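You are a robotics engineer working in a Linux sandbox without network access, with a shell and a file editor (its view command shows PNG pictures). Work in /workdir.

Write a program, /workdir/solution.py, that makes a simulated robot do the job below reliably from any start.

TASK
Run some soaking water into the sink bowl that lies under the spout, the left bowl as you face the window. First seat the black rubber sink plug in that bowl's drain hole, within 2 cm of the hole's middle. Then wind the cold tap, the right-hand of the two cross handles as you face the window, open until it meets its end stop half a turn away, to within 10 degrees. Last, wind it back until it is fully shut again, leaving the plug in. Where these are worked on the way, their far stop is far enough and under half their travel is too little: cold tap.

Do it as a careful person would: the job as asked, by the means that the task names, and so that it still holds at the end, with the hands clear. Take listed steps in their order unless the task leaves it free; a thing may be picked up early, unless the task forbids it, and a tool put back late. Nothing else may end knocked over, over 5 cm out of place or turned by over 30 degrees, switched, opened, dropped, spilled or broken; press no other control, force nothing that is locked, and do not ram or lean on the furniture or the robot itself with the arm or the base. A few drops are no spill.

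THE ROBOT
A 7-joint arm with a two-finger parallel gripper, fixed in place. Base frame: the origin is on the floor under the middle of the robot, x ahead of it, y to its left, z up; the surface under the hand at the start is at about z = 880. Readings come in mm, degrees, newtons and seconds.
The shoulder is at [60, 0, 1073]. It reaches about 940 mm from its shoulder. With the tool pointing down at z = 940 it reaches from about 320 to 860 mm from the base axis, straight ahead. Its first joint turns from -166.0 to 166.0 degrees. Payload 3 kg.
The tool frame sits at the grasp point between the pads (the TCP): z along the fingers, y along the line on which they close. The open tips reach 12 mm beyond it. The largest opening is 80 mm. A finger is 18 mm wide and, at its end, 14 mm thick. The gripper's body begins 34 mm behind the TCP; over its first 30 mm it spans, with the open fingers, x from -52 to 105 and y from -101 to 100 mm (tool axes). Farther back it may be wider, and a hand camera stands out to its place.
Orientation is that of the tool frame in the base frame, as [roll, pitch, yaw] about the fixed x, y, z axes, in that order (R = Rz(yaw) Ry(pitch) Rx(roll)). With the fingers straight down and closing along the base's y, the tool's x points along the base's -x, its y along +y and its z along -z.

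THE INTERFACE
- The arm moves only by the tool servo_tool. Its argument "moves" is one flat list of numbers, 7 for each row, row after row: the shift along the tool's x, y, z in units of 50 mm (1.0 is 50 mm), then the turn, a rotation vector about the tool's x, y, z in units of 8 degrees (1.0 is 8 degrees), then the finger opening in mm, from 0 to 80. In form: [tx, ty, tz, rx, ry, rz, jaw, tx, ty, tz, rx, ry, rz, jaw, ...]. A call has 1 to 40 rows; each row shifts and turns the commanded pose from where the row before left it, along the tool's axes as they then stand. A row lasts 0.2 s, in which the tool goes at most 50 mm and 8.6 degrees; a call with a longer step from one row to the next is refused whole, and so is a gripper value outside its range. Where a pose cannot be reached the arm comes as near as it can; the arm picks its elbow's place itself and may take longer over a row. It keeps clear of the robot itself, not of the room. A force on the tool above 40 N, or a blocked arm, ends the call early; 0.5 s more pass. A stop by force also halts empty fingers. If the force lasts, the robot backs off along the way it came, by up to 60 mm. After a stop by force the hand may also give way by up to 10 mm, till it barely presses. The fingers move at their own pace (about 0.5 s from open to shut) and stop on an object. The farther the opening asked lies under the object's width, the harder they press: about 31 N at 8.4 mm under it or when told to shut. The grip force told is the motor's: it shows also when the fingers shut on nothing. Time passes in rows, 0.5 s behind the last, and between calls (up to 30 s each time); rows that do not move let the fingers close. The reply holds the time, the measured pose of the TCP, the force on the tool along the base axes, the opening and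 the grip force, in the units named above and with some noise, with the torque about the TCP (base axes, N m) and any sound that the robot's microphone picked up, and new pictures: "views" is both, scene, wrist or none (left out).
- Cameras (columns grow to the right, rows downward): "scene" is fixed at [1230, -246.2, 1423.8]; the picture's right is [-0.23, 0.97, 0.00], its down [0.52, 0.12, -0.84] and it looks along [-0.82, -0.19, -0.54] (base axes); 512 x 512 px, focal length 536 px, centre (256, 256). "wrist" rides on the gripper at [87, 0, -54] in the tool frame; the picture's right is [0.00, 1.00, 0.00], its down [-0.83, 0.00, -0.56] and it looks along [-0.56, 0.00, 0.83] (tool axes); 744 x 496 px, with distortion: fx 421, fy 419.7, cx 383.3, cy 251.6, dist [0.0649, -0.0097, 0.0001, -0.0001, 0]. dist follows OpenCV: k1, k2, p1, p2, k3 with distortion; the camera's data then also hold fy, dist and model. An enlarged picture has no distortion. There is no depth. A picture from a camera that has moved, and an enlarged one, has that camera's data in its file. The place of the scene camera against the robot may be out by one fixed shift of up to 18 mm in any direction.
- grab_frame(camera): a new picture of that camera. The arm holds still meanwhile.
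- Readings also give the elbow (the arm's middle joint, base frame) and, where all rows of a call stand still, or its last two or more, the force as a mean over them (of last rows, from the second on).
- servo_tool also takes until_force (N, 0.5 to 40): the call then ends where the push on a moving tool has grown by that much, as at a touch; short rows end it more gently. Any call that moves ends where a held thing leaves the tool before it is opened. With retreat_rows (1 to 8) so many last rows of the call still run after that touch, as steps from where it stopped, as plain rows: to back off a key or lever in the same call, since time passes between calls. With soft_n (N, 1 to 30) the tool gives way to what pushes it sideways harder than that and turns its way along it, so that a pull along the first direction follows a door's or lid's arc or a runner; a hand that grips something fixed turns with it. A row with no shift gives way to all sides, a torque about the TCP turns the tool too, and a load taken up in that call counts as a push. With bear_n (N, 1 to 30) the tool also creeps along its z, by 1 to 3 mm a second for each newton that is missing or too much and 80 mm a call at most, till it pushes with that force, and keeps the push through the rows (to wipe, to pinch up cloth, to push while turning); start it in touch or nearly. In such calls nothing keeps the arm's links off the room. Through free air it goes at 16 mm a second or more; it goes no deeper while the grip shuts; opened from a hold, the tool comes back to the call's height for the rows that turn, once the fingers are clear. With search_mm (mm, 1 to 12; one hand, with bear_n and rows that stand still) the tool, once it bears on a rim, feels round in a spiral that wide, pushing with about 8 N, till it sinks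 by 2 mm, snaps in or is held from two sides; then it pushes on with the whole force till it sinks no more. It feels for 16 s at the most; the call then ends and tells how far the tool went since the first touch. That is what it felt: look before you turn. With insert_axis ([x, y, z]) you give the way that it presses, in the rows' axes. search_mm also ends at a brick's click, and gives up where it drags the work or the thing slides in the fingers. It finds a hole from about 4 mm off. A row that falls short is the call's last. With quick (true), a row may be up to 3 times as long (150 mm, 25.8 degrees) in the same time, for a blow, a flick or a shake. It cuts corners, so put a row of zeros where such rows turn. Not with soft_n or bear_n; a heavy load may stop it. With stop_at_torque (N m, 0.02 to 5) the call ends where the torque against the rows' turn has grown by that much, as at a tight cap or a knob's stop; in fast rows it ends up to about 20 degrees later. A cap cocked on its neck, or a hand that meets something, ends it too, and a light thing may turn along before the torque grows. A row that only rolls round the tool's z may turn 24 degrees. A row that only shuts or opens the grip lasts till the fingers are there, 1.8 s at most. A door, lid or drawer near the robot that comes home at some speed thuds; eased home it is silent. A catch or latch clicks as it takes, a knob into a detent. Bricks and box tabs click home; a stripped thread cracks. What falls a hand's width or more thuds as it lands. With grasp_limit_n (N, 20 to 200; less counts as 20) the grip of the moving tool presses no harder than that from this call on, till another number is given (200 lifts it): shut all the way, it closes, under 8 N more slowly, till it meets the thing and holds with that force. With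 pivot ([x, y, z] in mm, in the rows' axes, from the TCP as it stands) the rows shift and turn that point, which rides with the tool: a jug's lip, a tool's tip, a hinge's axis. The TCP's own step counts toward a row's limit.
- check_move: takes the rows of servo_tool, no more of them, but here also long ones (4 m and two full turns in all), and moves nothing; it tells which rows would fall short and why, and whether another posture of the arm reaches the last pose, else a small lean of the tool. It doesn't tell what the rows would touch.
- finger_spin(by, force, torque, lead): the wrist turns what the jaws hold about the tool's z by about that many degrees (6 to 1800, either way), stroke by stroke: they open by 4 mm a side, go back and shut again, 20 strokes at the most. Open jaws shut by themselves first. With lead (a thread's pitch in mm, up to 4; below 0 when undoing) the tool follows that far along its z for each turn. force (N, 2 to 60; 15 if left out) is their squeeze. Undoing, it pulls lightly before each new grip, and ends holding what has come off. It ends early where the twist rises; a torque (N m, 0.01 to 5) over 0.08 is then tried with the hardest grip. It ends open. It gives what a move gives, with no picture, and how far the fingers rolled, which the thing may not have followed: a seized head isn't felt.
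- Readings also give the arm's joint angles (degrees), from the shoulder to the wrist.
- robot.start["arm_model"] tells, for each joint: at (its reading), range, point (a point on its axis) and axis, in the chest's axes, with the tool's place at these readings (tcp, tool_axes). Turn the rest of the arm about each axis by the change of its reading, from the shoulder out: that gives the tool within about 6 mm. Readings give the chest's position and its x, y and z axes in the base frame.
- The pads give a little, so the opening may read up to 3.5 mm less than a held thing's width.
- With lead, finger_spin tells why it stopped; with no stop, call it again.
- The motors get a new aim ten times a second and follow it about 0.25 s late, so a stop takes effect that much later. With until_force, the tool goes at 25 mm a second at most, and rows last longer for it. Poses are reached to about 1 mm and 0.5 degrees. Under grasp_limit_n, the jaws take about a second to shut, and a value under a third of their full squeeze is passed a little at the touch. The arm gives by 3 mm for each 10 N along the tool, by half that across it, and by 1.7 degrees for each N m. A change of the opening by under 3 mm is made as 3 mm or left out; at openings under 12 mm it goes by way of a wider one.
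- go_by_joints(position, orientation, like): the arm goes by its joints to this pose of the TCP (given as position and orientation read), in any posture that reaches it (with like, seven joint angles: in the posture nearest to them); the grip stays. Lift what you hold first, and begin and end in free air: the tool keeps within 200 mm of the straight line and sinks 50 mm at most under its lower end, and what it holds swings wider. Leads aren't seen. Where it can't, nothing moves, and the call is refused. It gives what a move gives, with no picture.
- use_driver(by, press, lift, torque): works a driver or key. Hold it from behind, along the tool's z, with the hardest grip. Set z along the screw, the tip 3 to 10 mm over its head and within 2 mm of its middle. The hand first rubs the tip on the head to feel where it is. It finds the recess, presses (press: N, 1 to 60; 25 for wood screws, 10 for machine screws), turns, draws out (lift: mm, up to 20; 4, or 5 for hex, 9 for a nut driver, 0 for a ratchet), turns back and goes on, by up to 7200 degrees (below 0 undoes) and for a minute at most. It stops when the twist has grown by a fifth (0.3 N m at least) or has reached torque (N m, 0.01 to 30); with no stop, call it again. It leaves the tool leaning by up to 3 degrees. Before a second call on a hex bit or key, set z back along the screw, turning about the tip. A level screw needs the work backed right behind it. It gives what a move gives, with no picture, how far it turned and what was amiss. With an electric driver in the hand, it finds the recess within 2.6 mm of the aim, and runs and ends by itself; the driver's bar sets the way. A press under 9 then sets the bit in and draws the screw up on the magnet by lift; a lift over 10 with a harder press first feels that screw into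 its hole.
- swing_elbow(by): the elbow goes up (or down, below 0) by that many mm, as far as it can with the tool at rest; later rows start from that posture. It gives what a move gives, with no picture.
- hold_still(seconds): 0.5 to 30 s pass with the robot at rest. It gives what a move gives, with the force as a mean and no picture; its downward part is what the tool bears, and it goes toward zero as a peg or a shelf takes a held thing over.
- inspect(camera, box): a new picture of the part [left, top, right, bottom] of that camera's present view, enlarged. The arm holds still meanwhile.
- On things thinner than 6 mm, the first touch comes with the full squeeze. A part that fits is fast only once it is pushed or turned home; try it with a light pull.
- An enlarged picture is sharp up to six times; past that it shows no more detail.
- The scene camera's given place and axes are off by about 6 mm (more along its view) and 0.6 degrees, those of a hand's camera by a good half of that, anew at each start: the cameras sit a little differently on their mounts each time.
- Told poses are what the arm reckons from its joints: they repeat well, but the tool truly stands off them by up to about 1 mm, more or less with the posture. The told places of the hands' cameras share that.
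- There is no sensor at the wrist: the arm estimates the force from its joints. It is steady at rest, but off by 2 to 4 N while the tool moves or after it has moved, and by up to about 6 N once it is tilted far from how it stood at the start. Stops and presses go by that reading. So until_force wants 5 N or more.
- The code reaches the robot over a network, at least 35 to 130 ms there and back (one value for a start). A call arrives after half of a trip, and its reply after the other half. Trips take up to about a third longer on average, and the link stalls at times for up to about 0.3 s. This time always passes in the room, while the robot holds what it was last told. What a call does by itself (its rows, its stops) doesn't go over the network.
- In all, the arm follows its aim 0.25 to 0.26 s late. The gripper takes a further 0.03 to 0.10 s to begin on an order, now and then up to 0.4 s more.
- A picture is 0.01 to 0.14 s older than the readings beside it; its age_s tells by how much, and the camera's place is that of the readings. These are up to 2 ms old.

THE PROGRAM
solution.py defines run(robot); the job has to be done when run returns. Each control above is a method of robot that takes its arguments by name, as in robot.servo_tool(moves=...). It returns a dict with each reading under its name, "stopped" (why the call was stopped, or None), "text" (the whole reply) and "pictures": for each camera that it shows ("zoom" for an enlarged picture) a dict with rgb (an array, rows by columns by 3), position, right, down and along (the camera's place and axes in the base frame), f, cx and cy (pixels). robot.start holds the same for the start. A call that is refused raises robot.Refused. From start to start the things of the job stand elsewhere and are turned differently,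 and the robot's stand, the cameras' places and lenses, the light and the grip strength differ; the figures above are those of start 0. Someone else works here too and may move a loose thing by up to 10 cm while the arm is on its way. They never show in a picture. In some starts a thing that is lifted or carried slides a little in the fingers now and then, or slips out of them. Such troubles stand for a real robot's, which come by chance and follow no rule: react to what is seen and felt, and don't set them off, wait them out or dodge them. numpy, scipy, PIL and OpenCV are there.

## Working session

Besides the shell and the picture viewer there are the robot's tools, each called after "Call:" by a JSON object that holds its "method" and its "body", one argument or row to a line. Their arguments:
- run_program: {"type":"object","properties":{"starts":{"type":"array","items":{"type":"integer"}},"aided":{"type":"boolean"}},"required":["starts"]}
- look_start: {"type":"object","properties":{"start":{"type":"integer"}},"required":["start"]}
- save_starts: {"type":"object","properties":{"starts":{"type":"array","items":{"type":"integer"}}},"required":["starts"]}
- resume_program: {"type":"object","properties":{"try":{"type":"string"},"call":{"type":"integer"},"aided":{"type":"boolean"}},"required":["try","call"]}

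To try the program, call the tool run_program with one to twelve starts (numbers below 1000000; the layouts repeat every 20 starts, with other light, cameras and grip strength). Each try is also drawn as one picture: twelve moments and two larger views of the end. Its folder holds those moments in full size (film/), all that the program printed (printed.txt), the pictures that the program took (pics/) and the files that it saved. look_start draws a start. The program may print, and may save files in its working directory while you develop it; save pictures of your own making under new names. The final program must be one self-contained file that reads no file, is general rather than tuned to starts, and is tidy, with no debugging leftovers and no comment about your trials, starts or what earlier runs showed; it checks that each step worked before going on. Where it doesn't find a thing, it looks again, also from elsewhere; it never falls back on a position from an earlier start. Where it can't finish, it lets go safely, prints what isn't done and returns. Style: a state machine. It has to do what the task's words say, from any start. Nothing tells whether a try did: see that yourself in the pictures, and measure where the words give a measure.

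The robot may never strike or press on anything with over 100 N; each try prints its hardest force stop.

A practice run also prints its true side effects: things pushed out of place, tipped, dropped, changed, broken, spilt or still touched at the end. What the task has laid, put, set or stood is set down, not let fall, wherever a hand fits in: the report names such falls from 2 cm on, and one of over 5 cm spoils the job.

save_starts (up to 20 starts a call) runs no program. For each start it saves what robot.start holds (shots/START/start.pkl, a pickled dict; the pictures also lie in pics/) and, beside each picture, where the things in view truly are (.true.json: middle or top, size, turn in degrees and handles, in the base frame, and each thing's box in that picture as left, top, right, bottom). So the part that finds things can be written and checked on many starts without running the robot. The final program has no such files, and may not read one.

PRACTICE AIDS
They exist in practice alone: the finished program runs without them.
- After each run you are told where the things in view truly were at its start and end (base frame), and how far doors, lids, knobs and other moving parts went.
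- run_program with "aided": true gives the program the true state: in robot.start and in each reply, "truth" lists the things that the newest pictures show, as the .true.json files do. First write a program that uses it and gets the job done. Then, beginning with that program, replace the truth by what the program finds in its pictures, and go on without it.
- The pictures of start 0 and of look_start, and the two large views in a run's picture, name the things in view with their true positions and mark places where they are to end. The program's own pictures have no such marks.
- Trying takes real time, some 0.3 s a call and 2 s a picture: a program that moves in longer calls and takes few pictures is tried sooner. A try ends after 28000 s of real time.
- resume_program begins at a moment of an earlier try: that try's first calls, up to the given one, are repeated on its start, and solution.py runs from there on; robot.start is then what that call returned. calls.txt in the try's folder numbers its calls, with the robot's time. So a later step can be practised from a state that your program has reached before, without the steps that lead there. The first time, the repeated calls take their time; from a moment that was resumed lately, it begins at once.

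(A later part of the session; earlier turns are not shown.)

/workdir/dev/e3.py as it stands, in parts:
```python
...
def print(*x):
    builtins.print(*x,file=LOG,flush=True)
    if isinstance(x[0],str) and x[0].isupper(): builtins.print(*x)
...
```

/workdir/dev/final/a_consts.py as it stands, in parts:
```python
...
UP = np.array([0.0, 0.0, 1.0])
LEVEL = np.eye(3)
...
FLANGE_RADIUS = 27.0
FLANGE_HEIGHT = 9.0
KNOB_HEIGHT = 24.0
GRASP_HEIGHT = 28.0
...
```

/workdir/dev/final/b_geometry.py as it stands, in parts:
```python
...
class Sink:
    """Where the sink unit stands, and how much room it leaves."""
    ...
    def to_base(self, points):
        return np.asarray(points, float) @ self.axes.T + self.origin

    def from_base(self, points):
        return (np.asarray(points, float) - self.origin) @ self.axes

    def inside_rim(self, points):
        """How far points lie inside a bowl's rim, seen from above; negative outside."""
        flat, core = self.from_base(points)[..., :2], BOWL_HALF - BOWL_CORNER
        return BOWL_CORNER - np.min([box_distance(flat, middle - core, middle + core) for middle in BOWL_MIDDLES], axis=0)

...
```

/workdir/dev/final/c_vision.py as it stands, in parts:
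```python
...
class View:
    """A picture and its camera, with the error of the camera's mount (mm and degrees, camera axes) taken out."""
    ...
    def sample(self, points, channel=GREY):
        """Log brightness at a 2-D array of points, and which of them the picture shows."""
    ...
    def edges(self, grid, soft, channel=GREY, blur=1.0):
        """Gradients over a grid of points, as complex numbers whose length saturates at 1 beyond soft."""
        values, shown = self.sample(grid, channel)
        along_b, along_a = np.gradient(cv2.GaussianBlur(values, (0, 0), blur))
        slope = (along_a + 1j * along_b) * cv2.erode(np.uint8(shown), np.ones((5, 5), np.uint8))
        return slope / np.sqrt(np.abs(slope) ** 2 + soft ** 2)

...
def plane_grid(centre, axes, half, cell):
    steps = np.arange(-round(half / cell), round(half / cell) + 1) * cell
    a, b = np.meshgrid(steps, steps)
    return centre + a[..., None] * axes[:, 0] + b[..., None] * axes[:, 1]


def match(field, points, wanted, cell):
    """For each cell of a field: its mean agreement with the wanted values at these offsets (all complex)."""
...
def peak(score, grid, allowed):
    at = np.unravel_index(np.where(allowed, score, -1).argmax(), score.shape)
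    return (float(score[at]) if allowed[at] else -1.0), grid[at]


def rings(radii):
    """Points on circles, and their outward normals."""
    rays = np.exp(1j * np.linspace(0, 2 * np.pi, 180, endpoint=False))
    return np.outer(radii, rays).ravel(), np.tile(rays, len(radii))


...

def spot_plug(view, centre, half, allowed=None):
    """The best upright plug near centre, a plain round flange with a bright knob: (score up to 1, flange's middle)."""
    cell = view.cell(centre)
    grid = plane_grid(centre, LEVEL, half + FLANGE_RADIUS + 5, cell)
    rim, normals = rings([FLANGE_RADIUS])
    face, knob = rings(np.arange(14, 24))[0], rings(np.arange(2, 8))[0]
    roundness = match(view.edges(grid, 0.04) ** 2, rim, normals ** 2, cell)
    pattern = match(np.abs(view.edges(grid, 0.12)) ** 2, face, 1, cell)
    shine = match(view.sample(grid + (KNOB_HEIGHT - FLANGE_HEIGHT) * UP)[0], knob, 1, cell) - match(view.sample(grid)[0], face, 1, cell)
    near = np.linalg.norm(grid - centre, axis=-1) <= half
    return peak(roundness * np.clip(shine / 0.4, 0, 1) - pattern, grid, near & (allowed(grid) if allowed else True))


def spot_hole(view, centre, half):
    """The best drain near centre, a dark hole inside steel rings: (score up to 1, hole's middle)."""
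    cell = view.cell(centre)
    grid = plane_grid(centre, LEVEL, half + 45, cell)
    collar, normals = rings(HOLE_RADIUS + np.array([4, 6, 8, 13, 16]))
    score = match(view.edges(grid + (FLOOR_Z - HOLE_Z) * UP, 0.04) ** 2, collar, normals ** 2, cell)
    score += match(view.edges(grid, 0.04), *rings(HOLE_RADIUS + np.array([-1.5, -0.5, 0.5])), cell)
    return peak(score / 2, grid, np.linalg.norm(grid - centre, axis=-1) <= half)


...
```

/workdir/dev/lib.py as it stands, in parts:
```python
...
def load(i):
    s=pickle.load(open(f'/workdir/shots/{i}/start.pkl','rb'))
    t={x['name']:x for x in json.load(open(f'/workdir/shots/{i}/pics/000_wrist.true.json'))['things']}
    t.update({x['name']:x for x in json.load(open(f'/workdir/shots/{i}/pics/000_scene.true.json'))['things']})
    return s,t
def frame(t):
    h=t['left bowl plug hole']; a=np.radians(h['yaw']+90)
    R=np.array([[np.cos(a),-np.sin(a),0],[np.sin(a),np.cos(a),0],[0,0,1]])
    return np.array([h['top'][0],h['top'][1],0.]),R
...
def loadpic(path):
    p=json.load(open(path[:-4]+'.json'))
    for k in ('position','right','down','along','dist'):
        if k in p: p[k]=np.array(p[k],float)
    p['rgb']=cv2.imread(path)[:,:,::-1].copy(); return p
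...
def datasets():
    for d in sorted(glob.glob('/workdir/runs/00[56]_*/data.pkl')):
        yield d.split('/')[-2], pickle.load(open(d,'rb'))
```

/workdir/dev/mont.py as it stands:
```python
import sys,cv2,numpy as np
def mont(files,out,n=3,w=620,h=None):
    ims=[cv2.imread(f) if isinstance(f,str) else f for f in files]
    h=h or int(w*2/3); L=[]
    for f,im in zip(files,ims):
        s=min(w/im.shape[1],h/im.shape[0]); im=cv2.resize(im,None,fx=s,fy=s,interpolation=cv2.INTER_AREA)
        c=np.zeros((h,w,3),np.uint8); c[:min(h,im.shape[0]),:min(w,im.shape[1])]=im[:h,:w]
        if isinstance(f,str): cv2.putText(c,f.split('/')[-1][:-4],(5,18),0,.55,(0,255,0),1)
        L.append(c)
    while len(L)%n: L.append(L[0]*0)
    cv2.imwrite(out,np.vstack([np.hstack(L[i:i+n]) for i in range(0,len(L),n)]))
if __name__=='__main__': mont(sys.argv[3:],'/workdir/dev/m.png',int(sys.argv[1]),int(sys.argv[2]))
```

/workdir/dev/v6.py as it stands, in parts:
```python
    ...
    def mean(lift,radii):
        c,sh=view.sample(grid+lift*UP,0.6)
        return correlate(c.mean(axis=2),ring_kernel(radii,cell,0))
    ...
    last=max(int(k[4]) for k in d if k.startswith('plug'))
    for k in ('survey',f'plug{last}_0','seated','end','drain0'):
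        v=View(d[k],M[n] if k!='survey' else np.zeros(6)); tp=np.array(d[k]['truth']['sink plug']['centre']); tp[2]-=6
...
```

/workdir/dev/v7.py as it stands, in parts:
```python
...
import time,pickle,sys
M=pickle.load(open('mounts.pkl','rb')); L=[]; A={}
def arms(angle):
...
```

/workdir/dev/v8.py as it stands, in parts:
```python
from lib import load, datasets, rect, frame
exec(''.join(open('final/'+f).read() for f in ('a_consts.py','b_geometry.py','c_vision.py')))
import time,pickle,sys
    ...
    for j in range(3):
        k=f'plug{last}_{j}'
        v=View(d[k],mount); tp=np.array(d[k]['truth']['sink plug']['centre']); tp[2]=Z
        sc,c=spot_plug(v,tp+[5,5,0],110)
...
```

```bash
cd /workdir/runs; head -40 008_start103/log.txt | cut -c1-200; echo; head -22 008_start104/log.txt | cut -c1-200; echo; cut -c1-200 008_start105/log.txt; ls 008_start103/pics | head -8
```

```text
    spot_sink 0.58 [ 704. -316.    0.] -45.2
    spot_sink 0.62 [ 696. -320.    0.] -45.2
LOCATE_SINK -> SURVEY t 0.0 [-192.3 -416.  1217. ] w 80.0 q [-64.  -8.  -3. 106.  -0.  82. -66.]
    spot_sink 0.75 [ 703. -317.    0.] -45.6
SURVEY -> FIND_PLUG t 9.2 [-422.4 -135.  1340.1] w 80.0 q [-70. -45.  22. 112.  16. 117.  -3.]
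    grip 80 None [-422.4 -135.2 1340.2] F [0.1, 0.1, 0.3] T [0.11, -0.11, 0.05] w 80.0 0.0
    spot_plug 0.65 [ 196. -396.  889.]
FIND_PLUG -> HOVER t 14.2 [-419.9 -124.6 1340.1] w 80.0 q [-74. -46.  25. 111.  18. 118.  -4.]
    plan_grasp [  0.    0.  -57.3] [-84.  -5.  13. 152.   2.  32.   3.]
    spot_plug 0.73 [ 197.6 -396.   889. ]
HOVER -> CALIBRATE t 19.4 [-297.7 -418.1  977.9] w 80.0 q [-79. -14.   8. 150.   3.  45.   2.]
    spot_plug 0.73 [ 197.6 -396.   889. ]
    trace_disc [ 197.8 -396.5  889. ] 27.1 0.85
    spot_plug 0.79 [ 192.8 -400.8  889. ]
    trace_disc [ 193.3 -400.6  889. ] 27.1 1.0
    spot_plug 0.77 [ 196.  -406.4  889. ]
    trace_disc [ 195.9 -406.   889. ] 27.1 1.0
    adjust [-0.8  3.3  3.6 -0.2 -0.  -0. ] [ 198.1 -401.5  888.8] 0.2
CALIBRATE -> HOVER t 26.5 [-298.1 -418.2  977.5] w 80.0 q [ -78.  -14.    7.  150.    3.   45. -147.]
    plan_grasp [  0.    0.  -57.3] [ -87.   -4.   16.  151.    2.   33. -117.]
    spot_plug 0.73 [ 198.1 -401.5  889. ]
HOVER -> GRASP t 28.6 [-292.8 -419.8  978.1] w 80.0 q [ -87.  -14.   17.  148.    6.   45. -119.]
    grip 45 None [-292.8 -419.8  978. ] F [-0.1, 0.8, 1.3] T [0.0, 0.0, 0.08] w 44.9 0.0
    spot_plug 0.27 [ 195.7 -403.9  889. ]
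GRASP -> HOVER t 34.1 [-292.9 -419.3  978.4] w 44.9 q [ -86.  -14.   15.  149.    5.   45. -119.]
    plan_grasp [  0.    0.  -57.3] [ -87.   -4.   16.  151.    2.   33. -117.]
    spot_plug 0.72 [ 198.1 -401.5  889. ]
HOVER -> GRASP t 35.4 [-292.9 -419.3  978.5] w 44.9 q [ -86.  -14.   15.  149.    5.   45. -119.]
    grip 45 None [-292.9 -419.3  978.5] F [0.1, -0.1, -1.2] T [0.13, -0.02, 0.07] w 44.9 0.0
    spot_plug 0.25 [ 195.7 -404.7  889. ]
GRASP -> HOVER t 40.7 [-292.8 -419.8  977.6] w 44.9 q [ -88.  -14.   17.  149.    6.   45. -120.]
    plan_grasp [  0.    0.  -57.3] [ -87.   -4.   16.  151.    2.   33. -117.]
    spot_plug 0.74 [ 198.1 -401.5  889. ]
HOVER -> GRASP t 42.2 [-292.8 -419.8  977.6] w 44.9 q [ -88.  -14.   17.  149.    6.   45. -120.]
    grip 45 None [-292.8 -419.8  977.6] F [-0.4, 1.2, 0.3] T [-0.08, -0.08, 0.0] w 44.9 0.0
    spot_plug 0.27 [ 195.7 -403.9  889. ]
GRASP -> HOVER t 47.3 [-293.1 -419.9  978.1] w 44.9 q [ -86.  -14.   16.  149.    5.   45. -119.]
    plan_grasp [  0.    0.  -57.3] [ -87.   -4.   16.  151.    2.   33. -117.]
    spot_plug 0.74 [ 198.1 -401.5  889. ]
HOVER -> GRASP t 48.6 [-293.1 -419.9  978.1] w 44.9 q [ -86.  -14.   16.  149.    5.   45. -119.]

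    spot_sink 0.58 [ 180. -710.    0.] -90.4
    spot_sink 0.37 [ 213. -723.    0.] -90.4
LOCATE_SINK -> SURVEY t 0.0 [-246.2 -107.7 1186.6] w 79.9 q [-86. -18.  -2. 121.  -1.  77. -88.]
    spot_sink 0.74 [ 217. -727.    0.] -90.4
SURVEY -> FIND_PLUG t 9.7 [-437.1 -162.8 1339.9] w 79.9 q [-81. -37.  -5. 112.  -3. 112.   4.]
    grip 80 None [-436.8 -162.7 1339.8] F [0.6, 0.1, -0.6] T [0.01, 0.04, -0.04] w 79.9 0.1
    spot_plug 0.7 [ 113.5 -378.8  889. ]
FIND_PLUG -> HOVER t 14.9 [-419.6 -125.3 1339.9] w 79.9 q [-72. -34.  -7. 110.  -3. 111.  12.]
    plan_grasp [  0.    0.  -57.3] [-73. -11. -10. 159.  -4.  32.  11.]
    spot_plug 0.67 [ 114.3 -381.2  889. ]
HOVER -> CALIBRATE t 19.9 [-347.8 -106.2  977.9] w 79.9 q [-72. -21. -11. 156.  -6.  46.  12.]
    spot_plug 0.68 [ 114.3 -381.2  889. ]
    trace_disc [ 114.1 -379.7  889. ] 27.8 0.96
    spot_plug 0.19 [ 114.3 -379.6  889. ]
CALIBRATE -> FIND_PLUG t 23.6 [-348.4 -106.6  977.5] w 79.9 q [-69. -22. -13. 156.  -7.  46. -62.]
    grip 80 None [-348.5 -106.7  977.5] F [0.2, 1.5, 0.4] T [-0.28, 0.05, 0.06] w 79.9 0.0
    spot_plug 0.7 [ 113.5 -378.8  889. ]
FIND_PLUG -> HOVER t 28.3 [-420.1 -124.8 1339.6] w 79.9 q [-72. -34.  -7. 110.  -2. 111.  12.]
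    plan_grasp [  0.    0.  -57.3] [-73. -11. -10. 159.  -4.  32.  11.]
    spot_plug 0.67 [ 114.3 -381.2  889. ]
HOVER -> CALIBRATE t 33.2 [-347.3 -106.1  977.6] w 79.9 q [-72. -21. -11. 156.  -5.  45.  12.]
    spot_plug 0.67 [ 114.3 -380.4  889. ]

    spot_sink 0.52 [720. 303.   0.] -0.0
    spot_sink 0.59 [732. 311.   0.] -1.2
LOCATE_SINK -> SURVEY t 0.0 [-515.6   18.3 1228.2] w 79.9 q [ 72. -33.  -5. 128.  -3.  86.  68.]
    spot_sink 0.74 [726. 310.   0.] -0.4
SURVEY -> FIND_PLUG t 7.5 [-415.8 -120.  1339.8] w 79.9 q [ 64. -36. -18. 110.  -5. 109.  50.]
    grip 80 None [-416.  -119.7 1339.7] F [-0.7, 0.8, 1.2] T [0.0, -0.03, -0.15] w 79.9 0.0
    spot_plug 0.89 [265.7 178.8 889. ]
FIND_PLUG -> HOVER t 12.5 [-419.6 -124.9 1340.5] w 79.9 q [ 63. -37. -16. 110.  -5. 110.  49.]
    plan_grasp [  0.    0.  -57.3] [ 97. -75. -75. 172. -73.  77.  59.]
    spot_plug 0.73 [267.3 178.8 889. ]
HOVER -> CALIBRATE t 16.8 [-459.8 -134.   978.3] w 79.9 q [ 98. -80. -60. 168. -59.  86.  58.]
    spot_plug 0.73 [267.3 178.8 889. ]
    trace_disc [267.1 178.9 889. ] 26.8 0.99
    spot_plug 0.67 [268.1 181.2 889. ]
    trace_disc [268.  181.1 889. ] 26.9 0.95
    spot_plug 0.76 [266.5 182.  889. ]
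    trace_disc [266.1 182.6 889. ] 26.9 1.0
    adjust [ 1.8  0.  -0.9 -0.   0.1  0. ] [266.1 180.6 889. ] 0.2
CALIBRATE -> HOVER t 24.0 [-459.8 -133.5  978.5] w 79.9 q [ 96. -76. -59. 168. -57.  83. -94.]
    plan_grasp [  0.    0.  -57.3] [ 102.  -93.  -80.  170.  -81.   95. -117.]
    spot_plug 0.76 [266.1 180.6 889. ]
HOVER -> GRASP t 26.2 [-459.5 -132.8  978.3] w 79.9 q [ 101.  -85.  -62.  167.  -62.   91. -120.]
    grip 45 None [-459.4 -132.7  978.4] F [-0.1, -0.2, 1.7] T [0.22, -0.06, -0.21] w 45.1 0.2
    spot_plug 0.56 [266.1 180.6 889. ]
    feel  False [-458.5 -132.5  908.2] F [-0.6, -0.4, 1.9] T [0.22, -0.2, -0.01] w 45.1 0.1
    grip 0 None [-458.6 -132.5  908.2] F [-0.7, -0.6, 1.8] T [0.27, -0.21, 0.01] w 12.2 40.9
GRASP -> CARRY t 34.4 [-459.3 -132.6  944.3] w 12.2 q [  86.  -60.  -56.  172.  -53.   65. -131.]
    plan_seat [  0.    0.  -57.3] [ 23.  57.   3.  76.  -3.  47. 109.]
    via [ 98. -23. -69. 133. -13.  44.  -9.] 0
    via [ 68.  21. -40.  93.  12.  41. 105.] 0
    spot_hole 0.58 [727.6 311.6 740. ]
    trace_disc [727.3 310.7 740. ] 22.8 0.67
CARRY -> SEAT t 49.0 [-76.1  49.6 944.7] w 12.2 q [ 36.  33.  -5.  91.   3.  57. 112.]
    spot_hole 0.64 [727.3 313.1 740. ]
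    trace_disc [727.3 311.5 740. ] 22.8 0.64
    feel  True [  0.5   0.2 766.2] F [-0.5, 0.7, 2.6] T [0.17, -0.02, -0.01] w 12.2 41.9
    feel  True [  0.7   0.3 766. ] F [-0.8, -0.1, 5.1] T [0.05, 0.14, -0.09] w 12.2 41.7
    grip 45 None [  0.6   0.3 765.6] F [0.5, 0.6, 1.4] T [0.09, -0.02, -0.09] w 45.1 0.1
SEAT -> CHECK_PLUG t 61.9 [ -0.2   0.6 820.3] w 45.1 q [ 29.  52.  -6.  78.   6.  51. 104.]
    spot_plug 0.49 [727.3 309.9 747. ]
CHECK_PLUG -> FIND_TAP t 61.9 [ -0.2   0.6 820.3] w 45.1 q [ 29.  52.  -6.  78.   6.  51. 104.]
    plan_wind [57.  -5.2  3. ] [  40.   30.  -35.  106. -158.   42.   45.]
    spot_cross 0.73 [ 814.7   82.3 1048.6] 66.5
    via [  42.   19.  -31.  124. -155.   64.  -81.] 0
    spot_cross 0.84 [ 814.7   81.9 1049.6] 66.0
    spot_cross 0.85 [ 814.7   80.9 1050. ] 66.5
    adjust [ 1.8  0.  -0.8 -0.   0.1  0. ] [ 816.1   81.3 1049.3] 0.7
FIND_TAP -> GRIP_TAP t 93.1 [ -10.2 -221.1 1043.8] w 45.1 q [  38.   14.  -27.  128. -158.   54.   37.]
    plan_wind [57.  -5.2  3. ] [  32.   28.  -26.  106. -159.   44.   17.]
    grip 62 None [  -9.4 -220.2 1044.6] F [1.8, -3.5, -4.4] T [0.05, -0.65, 0.15] w 62.2 0.1
    feel  False [  90.3 -230.4 1047.9] F [1.0, -2.7, -3.7] T [-0.08, -0.49, 0.11] w 62.2 0.0
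    grip 26 None [  90.3 -229.6 1049. ] F [2.2, -0.4, -2.8] T [-0.44, -0.21, -0.37] w 35.1 38.7
GRIP_TAP -> OPEN_TAP t 109.0 [  90.3 -229.6 1049. ] w 35.1 q [  26.   27.  -20.  106. -159.   44.   14.]
    roll -55 False [  90.4 -229.7 1049. ] F [-0.2, -4.5, -4.0] T [-0.14, -0.97, 0.37] w 34.8 37.6
    roll -55 False [  90.3 -229.7 1048.9] F [0.3, -3.6, -1.5] T [-0.11, -1.39, 0.27] w 35.1 39.0
    roll -55 False [  90.2 -229.7 1048.9] F [0.7, -6.0, -3.1] T [-0.1, -1.02, 0.75] w 35.1 39.1
    roll -30.396106514010086 True [  90.3 -229.7 1048.8] F [0.4, -3.3, -1.3] T [0.0, -0.29, -0.46] w 35.1 38.8
    wind True 180.0
OPEN_TAP -> SHUT_TAP t 119.5 [  90.3 -229.7 1048.8] w 35.1 q [  62.   48.  -64.  103. -158.   34. -135.]
    roll 55 False [  90.3 -229.6 1048.9] F [2.2, -3.1, -0.1] T [-0.04, 0.28, 0.08] w 35.1 39.5
    roll 55 False [  90.3 -229.7 1049. ] F [1.9, -4.4, -2.5] T [-0.1, -0.26, 0.51] w 35.1 38.6
    roll 55 False [  90.3 -229.6 1049. ] F [1.1, -4.0, -3.2] T [-0.09, -0.63, 0.46] w 35.1 38.5
    roll 30.411654333712278 True [  90.3 -229.6 1049. ] F [1.1, -2.4, -3.1] T [-0.32, -0.83, 0.1] w 35.1 38.5
    wind True -0.0
    grip 62 None [  90.3 -229.6 1049. ] F [1.0, -2.5, -3.0] T [-0.25, -0.57, 0.12] w 62.2 0.0
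SHUT_TAP -> CHECK_TAP t 133.8 [  -9.2 -220.8 1045.6] w 62.2 q [  28.   12.  -16.  128. -159.   53.   11.]
    spot_cross 0.84 [ 816.1   81.3 1048.9] 66.0
CHECK_TAP -> WITHDRAW t 133.8 [  -9.2 -220.8 1045.6] w 62.2 q [  28.   12.  -16.  128. -159.   53.   11.]
WITHDRAW -> END t 140.4 [-420.2 -124.5 1340.4] w 62.2 q [ 32. -34.   2. 110.   5. 110.  35.]
000_scene.json
000_scene.png
000_wrist.json
000_wrist.png
004_wrist.json
004_wrist.png
008_wrist.json
008_wrist.png
```

```bash
cd /workdir/runs; ls 008_start103/pics/*wrist.png | head -10 | tr '\n' ' '; ls 008_start104/pics/*wrist.png | head -8| tr '\n' ' '; python ../dev/mont.py 3 620 $(ls 008_start103/pics/*wrist.png | sed -n '7,9p') $(ls 008_start104/pics/*wrist.png | sed -n '4,6p')
```

```text
008_start103/pics/000_wrist.png 008_start103/pics/004_wrist.png 008_start103/pics/008_wrist.png 008_start103/pics/012_wrist.png 008_start103/pics/013_wrist.png 008_start103/pics/016_wrist.png 008_start103/pics/020_wrist.png 008_start103/pics/022_wrist.png 008_start103/pics/026_wrist.png 008_start103/pics/031_wrist.png 008_start104/pics/000_wrist.png 008_start104/pics/004_wrist.png 008_start104/pics/008_wrist.png 008_start104/pics/012_wrist.png 008_start104/pics/013_wrist.png 008_start104/pics/016_wrist.png 008_start104/pics/021_wrist.png 008_start104/pics/025_wrist.png 
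```

View /workdir/dev/m.png

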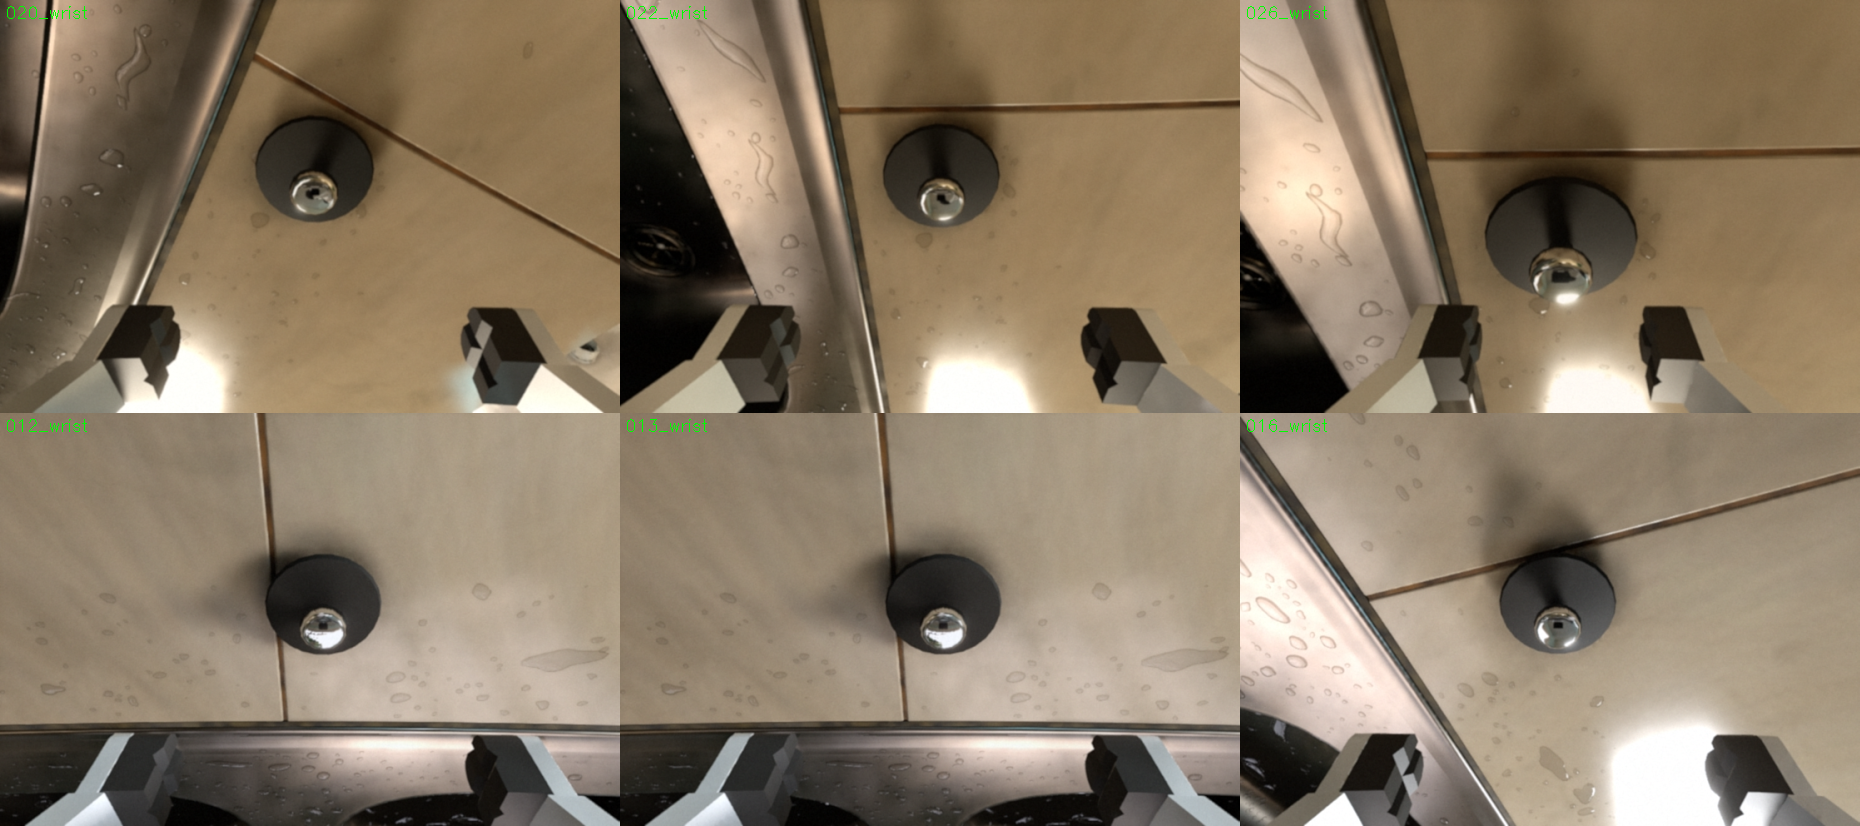

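```bash
cd /workdir/dev; cat > v9.py <<'E'
from lib import *
exec(''.join(open('final/'+f).read() for f in ('a_consts.py','b_geometry.py','c_vision.py')))
import pickle
np.set_printoptions(precision=2,suppress=True,linewidth=240)
M=pickle.load(open('mounts.pkl','rb'))
def cues(view,centre,half):
    cell=view.cell(centre); grid=plane_grid(centre,LEVEL,half+32,cell)
    rim,normals=rings([27.]); face,knob=rings(np.arange(14,24))[0],rings(np.arange(2,8))[0]
    up=grid+15*UP
    ro=match(view.edges(grid,.04)**2,rim,normals**2,cell)
    pa=match(np.abs(view.edges(grid,.12))**2,face,1,cell)
    sh=match(view.sample(up)[0],knob,1,cell)-match(view.sample(grid)[0],face,1,cell)
    gl=match(np.abs(view.edges(up,.12))**2,rings(np.arange(2,11))[0],1,cell)
    sc=ro*np.clip(gl/.3,0,1)-pa
    near=np.linalg.norm(grid-centre,axis=-1)<=half
    at=np.unravel_index(np.where(near,sc,-1).argmax(),sc.shape)
    s2=np.where(near&(np.linalg.norm(grid-grid[at],axis=-1)>15),sc,-1).max()
    return [sc[at],s2,ro[at],pa[at],sh[at],gl[at],np.linalg.norm(grid[at]-centre)]
A={}
for n,d in datasets():
    o,R=frame(d['t']); s=Sink(*o[:2],d['t']['left bowl plug hole']['yaw']+90)
    last=max(int(k[4]) for k in d if k.startswith('plug'))
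    for k in ['survey','seated','drain0']+[f'plug{last}_{j}' for j in range(4)]:
        v=View(d[k],M[n] if k not in('survey',f'plug{last}_0') else np.zeros(6)); tp=np.array(d[k]['truth']['sink plug']['centre']); tp[2]-=6
        if k=='drain0': tp=s.to_base([0,0,754])
        A.setdefault(k[:4]+k[-1],[]).append(cues(v,tp,150 if k!='drain0' else 50))
for k in A: print(k,'min',np.min(A[k],0),'max',np.max(A[k],0))
print(cues(View(loadpic('../runs/008_start103/pics/026_wrist.png'),np.array([-0.8,3.3,3.6,-.2,0,0])),np.array([198,-401.5,889]),40))
print(cues(View(loadpic('../runs/008_start104/pics/016_wrist.png')),np.array([113,-380,889]),40))
E
python v9.py | sed 's/np.float[0-9]*//g'
```

```text
survy min [ 0.64 -0.    0.82  0.03  0.41  0.32  1.29] max [0.91 0.15 0.97 0.26 1.37 0.51 9.55]
seatd min [0.42 0.04 0.61 0.11 0.48 0.54 0.  ] max [0.67 0.21 0.8  0.19 1.19 0.68 5.6 ]
drai0 min [ 0.14  0.    0.71  0.5  -0.13  0.61  7.16] max [ 0.31  0.1   0.83  0.57  0.23  0.68 12.45]
plug0 min [0.59 0.07 0.78 0.09 0.42 0.48 1.13] max [0.84 0.27 0.95 0.19 1.12 0.64 7.16]
plug1 min [0.63 0.07 0.76 0.12 0.13 0.44 0.  ] max [0.82 0.28 0.95 0.16 0.96 0.61 2.26]
plug2 min [0.52 0.04 0.64 0.11 0.26 0.3  0.  ] max [0.83 0.2  0.96 0.17 0.85 0.65 3.3 ]
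plug3 min [0.47 0.04 0.65 0.13 0.29 0.45 0.8 ] max [0.81 0.31 0.96 0.19 1.08 0.67 3.58]
[(0.50496626), (-0.021910168), (0.7046615), (0.19969524), (0.2520275), (0.5535013), (1.1313708498984922)]
[(0.6767979), (-0.02786761), (0.8162383), (0.13944034), (0.12346268), (0.48243183), (2.262741699796964)]
```

```bash
cd /workdir/dev; python - <<'E'
def sub(f,a,b):
    s=open('final/'+f).read(); assert s.count(a)==1,(f,a,s.count(a)); open('final/'+f,'w').write(s.replace(a,b))
s=open('final/c_vision.py').read()
a=s[s.index('def spot_plug'):s.index('def spot_hole')]
sub('c_vision.py',a,'''def spot_plug(view, centre, half, allowed=None):
    """The best upright plug near centre, a plain round flange with a glinting knob: (score up to 1, flange's middle)."""
    cell = view.cell(centre)
    grid = plane_grid(centre, LEVEL, half + FLANGE_RADIUS + 5, cell)

    def contrast(lift, radii):
        return match(np.abs(view.edges(grid + lift * UP, 0.12)) ** 2, rings(radii)[0], 1, cell)

    rim, normals = rings([FLANGE_RADIUS])
    roundness = match(view.edges(grid, 0.04) ** 2, rim, normals ** 2, cell)
    glint, pattern = contrast(KNOB_HEIGHT - FLANGE_HEIGHT, np.arange(2, 11)), contrast(0, np.arange(14, 24))
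    near = np.linalg.norm(grid - centre, axis=-1) <= half
    return peak(roundness * np.minimum(glint / 0.3, 1) - 3 * pattern ** 2, grid, near & (allowed(grid) if allowed else True))


''')
E
cat > v10.py <<'E'
from lib import *
exec(''.join(open('final/'+f).read() for f in ('a_consts.py','b_geometry.py','c_vision.py')))
import pickle
np.set_printoptions(precision=2,suppress=True,linewidth=240)
M=pickle.load(open('mounts.pkl','rb'))
A={}
for n,d in datasets():
    o,R=frame(d['t']); s=Sink(*o[:2],d['t']['left bowl plug hole']['yaw']+90)
    last=max(int(k[4]) for k in d if k.startswith('plug'))
    for k in ['survey','seated','down']+[f'plug{last}_{j}' for j in range(4)]:
        v=View(d[k],M[n] if k not in('survey',f'plug{last}_0') else np.zeros(6)); tp=np.array(d[k]['truth']['sink plug']['centre']); tp[2]-=6
        h=700 if k=='survey' else 130
        al=(lambda at:s.inside_rim(at)<0) if k=='survey' else (lambda at:at[...,0]<1e9)
        sc,c=spot_plug(v,tp,h,al); s2,c2=spot_plug(v,tp,h,lambda at:al(at)&(np.linalg.norm(at-tp,axis=-1)>50))
        A.setdefault(k[:4]+k[-1],[]).append([sc,np.linalg.norm(c-tp),s2])
    for k in ('survey','drain0','drain1'):
        v=View(d[k],M[n]); sc,c=spot_plug(v,s.to_base([0,-125 if k=='survey' else 50,754]),500 if k=='survey' else 200,lambda at:s.inside_rim(at)>30)
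        A.setdefault('neg '+k,[]).append([sc,*s.from_base(c)[:2]])
for k in A: print(k,'min',np.min(A[k],0),'med',np.median(A[k],0),'max',np.max(A[k],0))
print(np.array(A['seatd'])[:,1])
E
python v10.py
```

```text
survy min [0.73 1.29 0.23] med [0.87 4.81 0.34] max [0.95 9.55 0.44]
seatd min [0.5  0.   0.11] med [0.62 1.79 0.13] max [0.75 5.6  0.29]
downn min [0.3  0.   0.01] med [0.46 1.6  0.11] max [0.53 3.39 0.31]
plug0 min [0.67 1.13 0.07] med [0.83 2.91 0.18] max [0.91 7.16 0.27]
plug1 min [0.71 0.   0.08] med [0.85 1.13 0.13] max [0.9  2.26 0.3 ]
plug2 min [0.59 0.   0.05] med [0.87 1.13 0.13] max [0.91 3.3  0.2 ]
plug3 min [0.55 0.8  0.09] med [0.71 1.69 0.23] max [0.89 3.58 0.37]
neg survey min [   0.19    9.77 -521.73] med [  0.24  83.72 -28.84] max [  0.28 111.83 309.87]
neg drain0 min [  0.08  36.8  -27.6 ] med [  0.14  79.2  -17.54] max [  0.27  82.4  -10.53]
neg drain1 min [  0.07 -43.2  -67.66] med [  0.11  61.76 -17.2 ] max [  0.21 105.78  65.2 ]
[3.39 0.8  3.3  0.   2.53 2.26 2.88 1.79 1.13 1.79 2.88 1.6  0.8  5.6  1.13 4.87 0.8  1.13 1.79 0.8 ]
```

```bash
cd /workdir/dev; cat > v11.py <<'E'
from lib import *
exec(''.join(open('final/'+f).read() for f in ('a_consts.py','b_geometry.py','c_vision.py')))
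import pickle
np.set_printoptions(precision=2,suppress=True,linewidth=240)
M=pickle.load(open('mounts.pkl','rb'))
D=list(datasets()); V=[]
for n,d in D:
    last=max(int(k[4]) for k in d if k.startswith('plug'))
    for k in ['seated','down',f'plug{last}_1',f'plug{last}_3']:
        tp=np.array(d[k]['truth']['sink plug']['centre']); tp[2]-=6; V.append((k[:4]+k[-1],View(d[k],M[n]),tp,d[k]['tool']))
for lift in (13,15,17):
  for rad in ([9,10],[10,11],[9,10,11]):
    A={}
    for k,v,tp,R in V:
        cell=.8; grid=plane_grid(tp,LEVEL,25,cell); p,nn=rings(np.array(rad,float))
        sc,c=peak(match(v.edges(grid+lift*UP,.08)**2,p,nn**2,cell),grid,np.linalg.norm(grid-tp,axis=-1)<10)
        A.setdefault(k,[]).append([sc,*((c-tp)@R)[:2]])
    print(lift,rad,*['%s %s %s'%(k,np.mean(A[k],0),np.std(A[k],0)[1:]) for k in A])
E
python v11.py
```

```text
13 [9, 10] seatd [ 0.82 -3.91 -0.11] [0.95 0.83] downn [ 0.48 -3.73  0.26] [3.7  1.25] plug1 [ 0.64 -3.54 -0.15] [1.06 1.04] plug3 [ 0.54 -3.12  0.37] [3.14 1.12]
13 [10, 11] seatd [ 0.71 -3.07  0.09] [0.96 0.87] downn [ 0.46 -3.15  0.31] [3.17 1.34] plug1 [ 0.73 -3.55 -0.13] [0.88 0.97] plug3 [ 0.61 -3.02  0.16] [1.37 1.  ]
13 [9, 10, 11] seatd [ 0.73 -3.52 -0.13] [1.   0.84] downn [ 0.43 -3.85  0.17] [3.73 1.17] plug1 [ 0.65 -3.6  -0.07] [0.96 1.  ] plug3 [ 0.52 -3.01  0.4 ] [2.38 0.92]
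15 [9, 10] seatd [ 0.82 -2.27 -0.09] [1.  0.9] downn [ 0.51 -2.98  0.24] [4.61 1.02] plug1 [ 0.67 -2.18 -0.03] [1.06 0.91] plug3 [ 0.55 -0.91  0.36] [2.61 1.06]
15 [10, 11] seatd [ 0.68 -1.38  0.09] [1.05 0.85] downn [ 0.44 -0.83  0.5 ] [3.45 1.17] plug1 [ 0.71 -2.12 -0.16] [0.83 0.89] plug3 [ 0.61 -0.97  0.24] [1.29 0.91]
15 [9, 10, 11] seatd [ 0.71 -1.85  0.04] [0.93 0.85] downn [ 0.43 -1.57  0.46] [4.32 1.01] plug1 [ 0.66 -2.2  -0.04] [0.96 0.87] plug3 [ 0.54 -0.75  0.24] [1.52 0.94]
17 [9, 10] seatd [ 0.81 -0.6  -0.11] [1.06 0.88] downn [ 0.49 -0.43  0.13] [4.18 0.88] plug1 [ 0.7  -0.84  0.04] [1.01 0.84] plug3 [0.57 1.18 0.31] [2.39 0.92]
17 [10, 11] seatd [0.65 0.2  0.1 ] [1.15 0.88] downn [0.43 1.52 0.13] [2.99 1.46] plug1 [ 0.69 -0.8  -0.08] [0.89 0.94] plug3 [0.6  1.04 0.28] [1.24 0.92]
17 [9, 10, 11] seatd [ 0.69 -0.14  0.08] [1.26 0.83] downn [0.4  1.41 0.47] [3.46 1.13] plug1 [ 0.66 -0.79  0.08] [0.95 0.84] plug3 [0.55 1.25 0.29] [1.3  0.92]
```

```bash
cd /workdir/dev; python - <<'E'
def sub(f,a,b):
    s=open('final/'+f).read(); assert s.count(a)==1,(f,a,s.count(a)); open('final/'+f,'w').write(s.replace(a,b))
s=open('final/c_vision.py').read()
a=s[s.index('def spot_plug'):s.index('def spot_hole')]
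sub('c_vision.py',a,'''def spot_plug(view, centre, half, allowed=None):
    """The best upright plug near centre, a plain round flange under a round knob: (score up to 1, flange's middle)."""
    cell = view.cell(centre)
    grid = plane_grid(centre, LEVEL, half + FLANGE_RADIUS + 5, cell)

    def roundness(height, radii, soft):
        points, normals = rings(radii)
        return match(view.edges(grid + (height - FLANGE_HEIGHT) * UP, soft) ** 2, points, normals ** 2, cell)

    flange, knob = roundness(FLANGE_HEIGHT, [FLANGE_RADIUS], 0.04), roundness(KNOB_HEIGHT, [9.0, 10.5], 0.06)
    pattern = match(np.abs(view.edges(grid, 0.12)) ** 2, rings(np.arange(14, 24))[0], 1, cell)
    near = np.linalg.norm(grid - centre, axis=-1) <= half
    return peak(0.65 * flange + 0.35 * knob - 3 * pattern ** 2, grid, near & (allowed(grid) if allowed else True))


''')
sub('a_consts.py','KNOB_HEIGHT = 24.0','KNOB_HEIGHT = 26.0')
E
python v10.py
```

```text
survy min [0.68 1.29 0.22] med [0.82 4.68 0.24] max [0.93 9.55 0.3 ]
seatd min [0.53 0.   0.13] med [0.64 1.13 0.16] max [0.72 2.88 0.23]
downn min [0.17 0.   0.09] med [0.39 1.79 0.15] max [ 0.47 80.76  0.23]
plug0 min [0.68 1.13 0.13] med [0.78 2.71 0.19] max [0.85 5.6  0.29]
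plug1 min [0.55 0.   0.12] med [0.77 1.13 0.18] max [0.87 2.26 0.26]
plug2 min [0.43 0.   0.1 ] med [0.78 1.13 0.17] max [0.87 1.79 0.22]
plug3 min [0.43 0.   0.12] med [0.6  1.13 0.18] max [0.82 3.3  0.24]
neg survey min [   0.22   11.75 -515.84] med [   0.25   42.74 -400.77] max [  0.31  99.4  296.17]
neg drain0 min [   0.13 -109.6   -67.66] med [  0.18  57.65 -22.41] max [  0.29 104.    -9.2 ]
neg drain1 min [   0.14 -111.44  -64.83] med [  0.18  10.4  -54.33] max [  0.23  83.2  -14.49]
[0.   0.8  1.79 0.8  2.53 1.13 0.   2.53 1.13 1.79 2.88 1.6  0.   1.13 1.13 0.   0.8  1.13 1.6  2.26]
```

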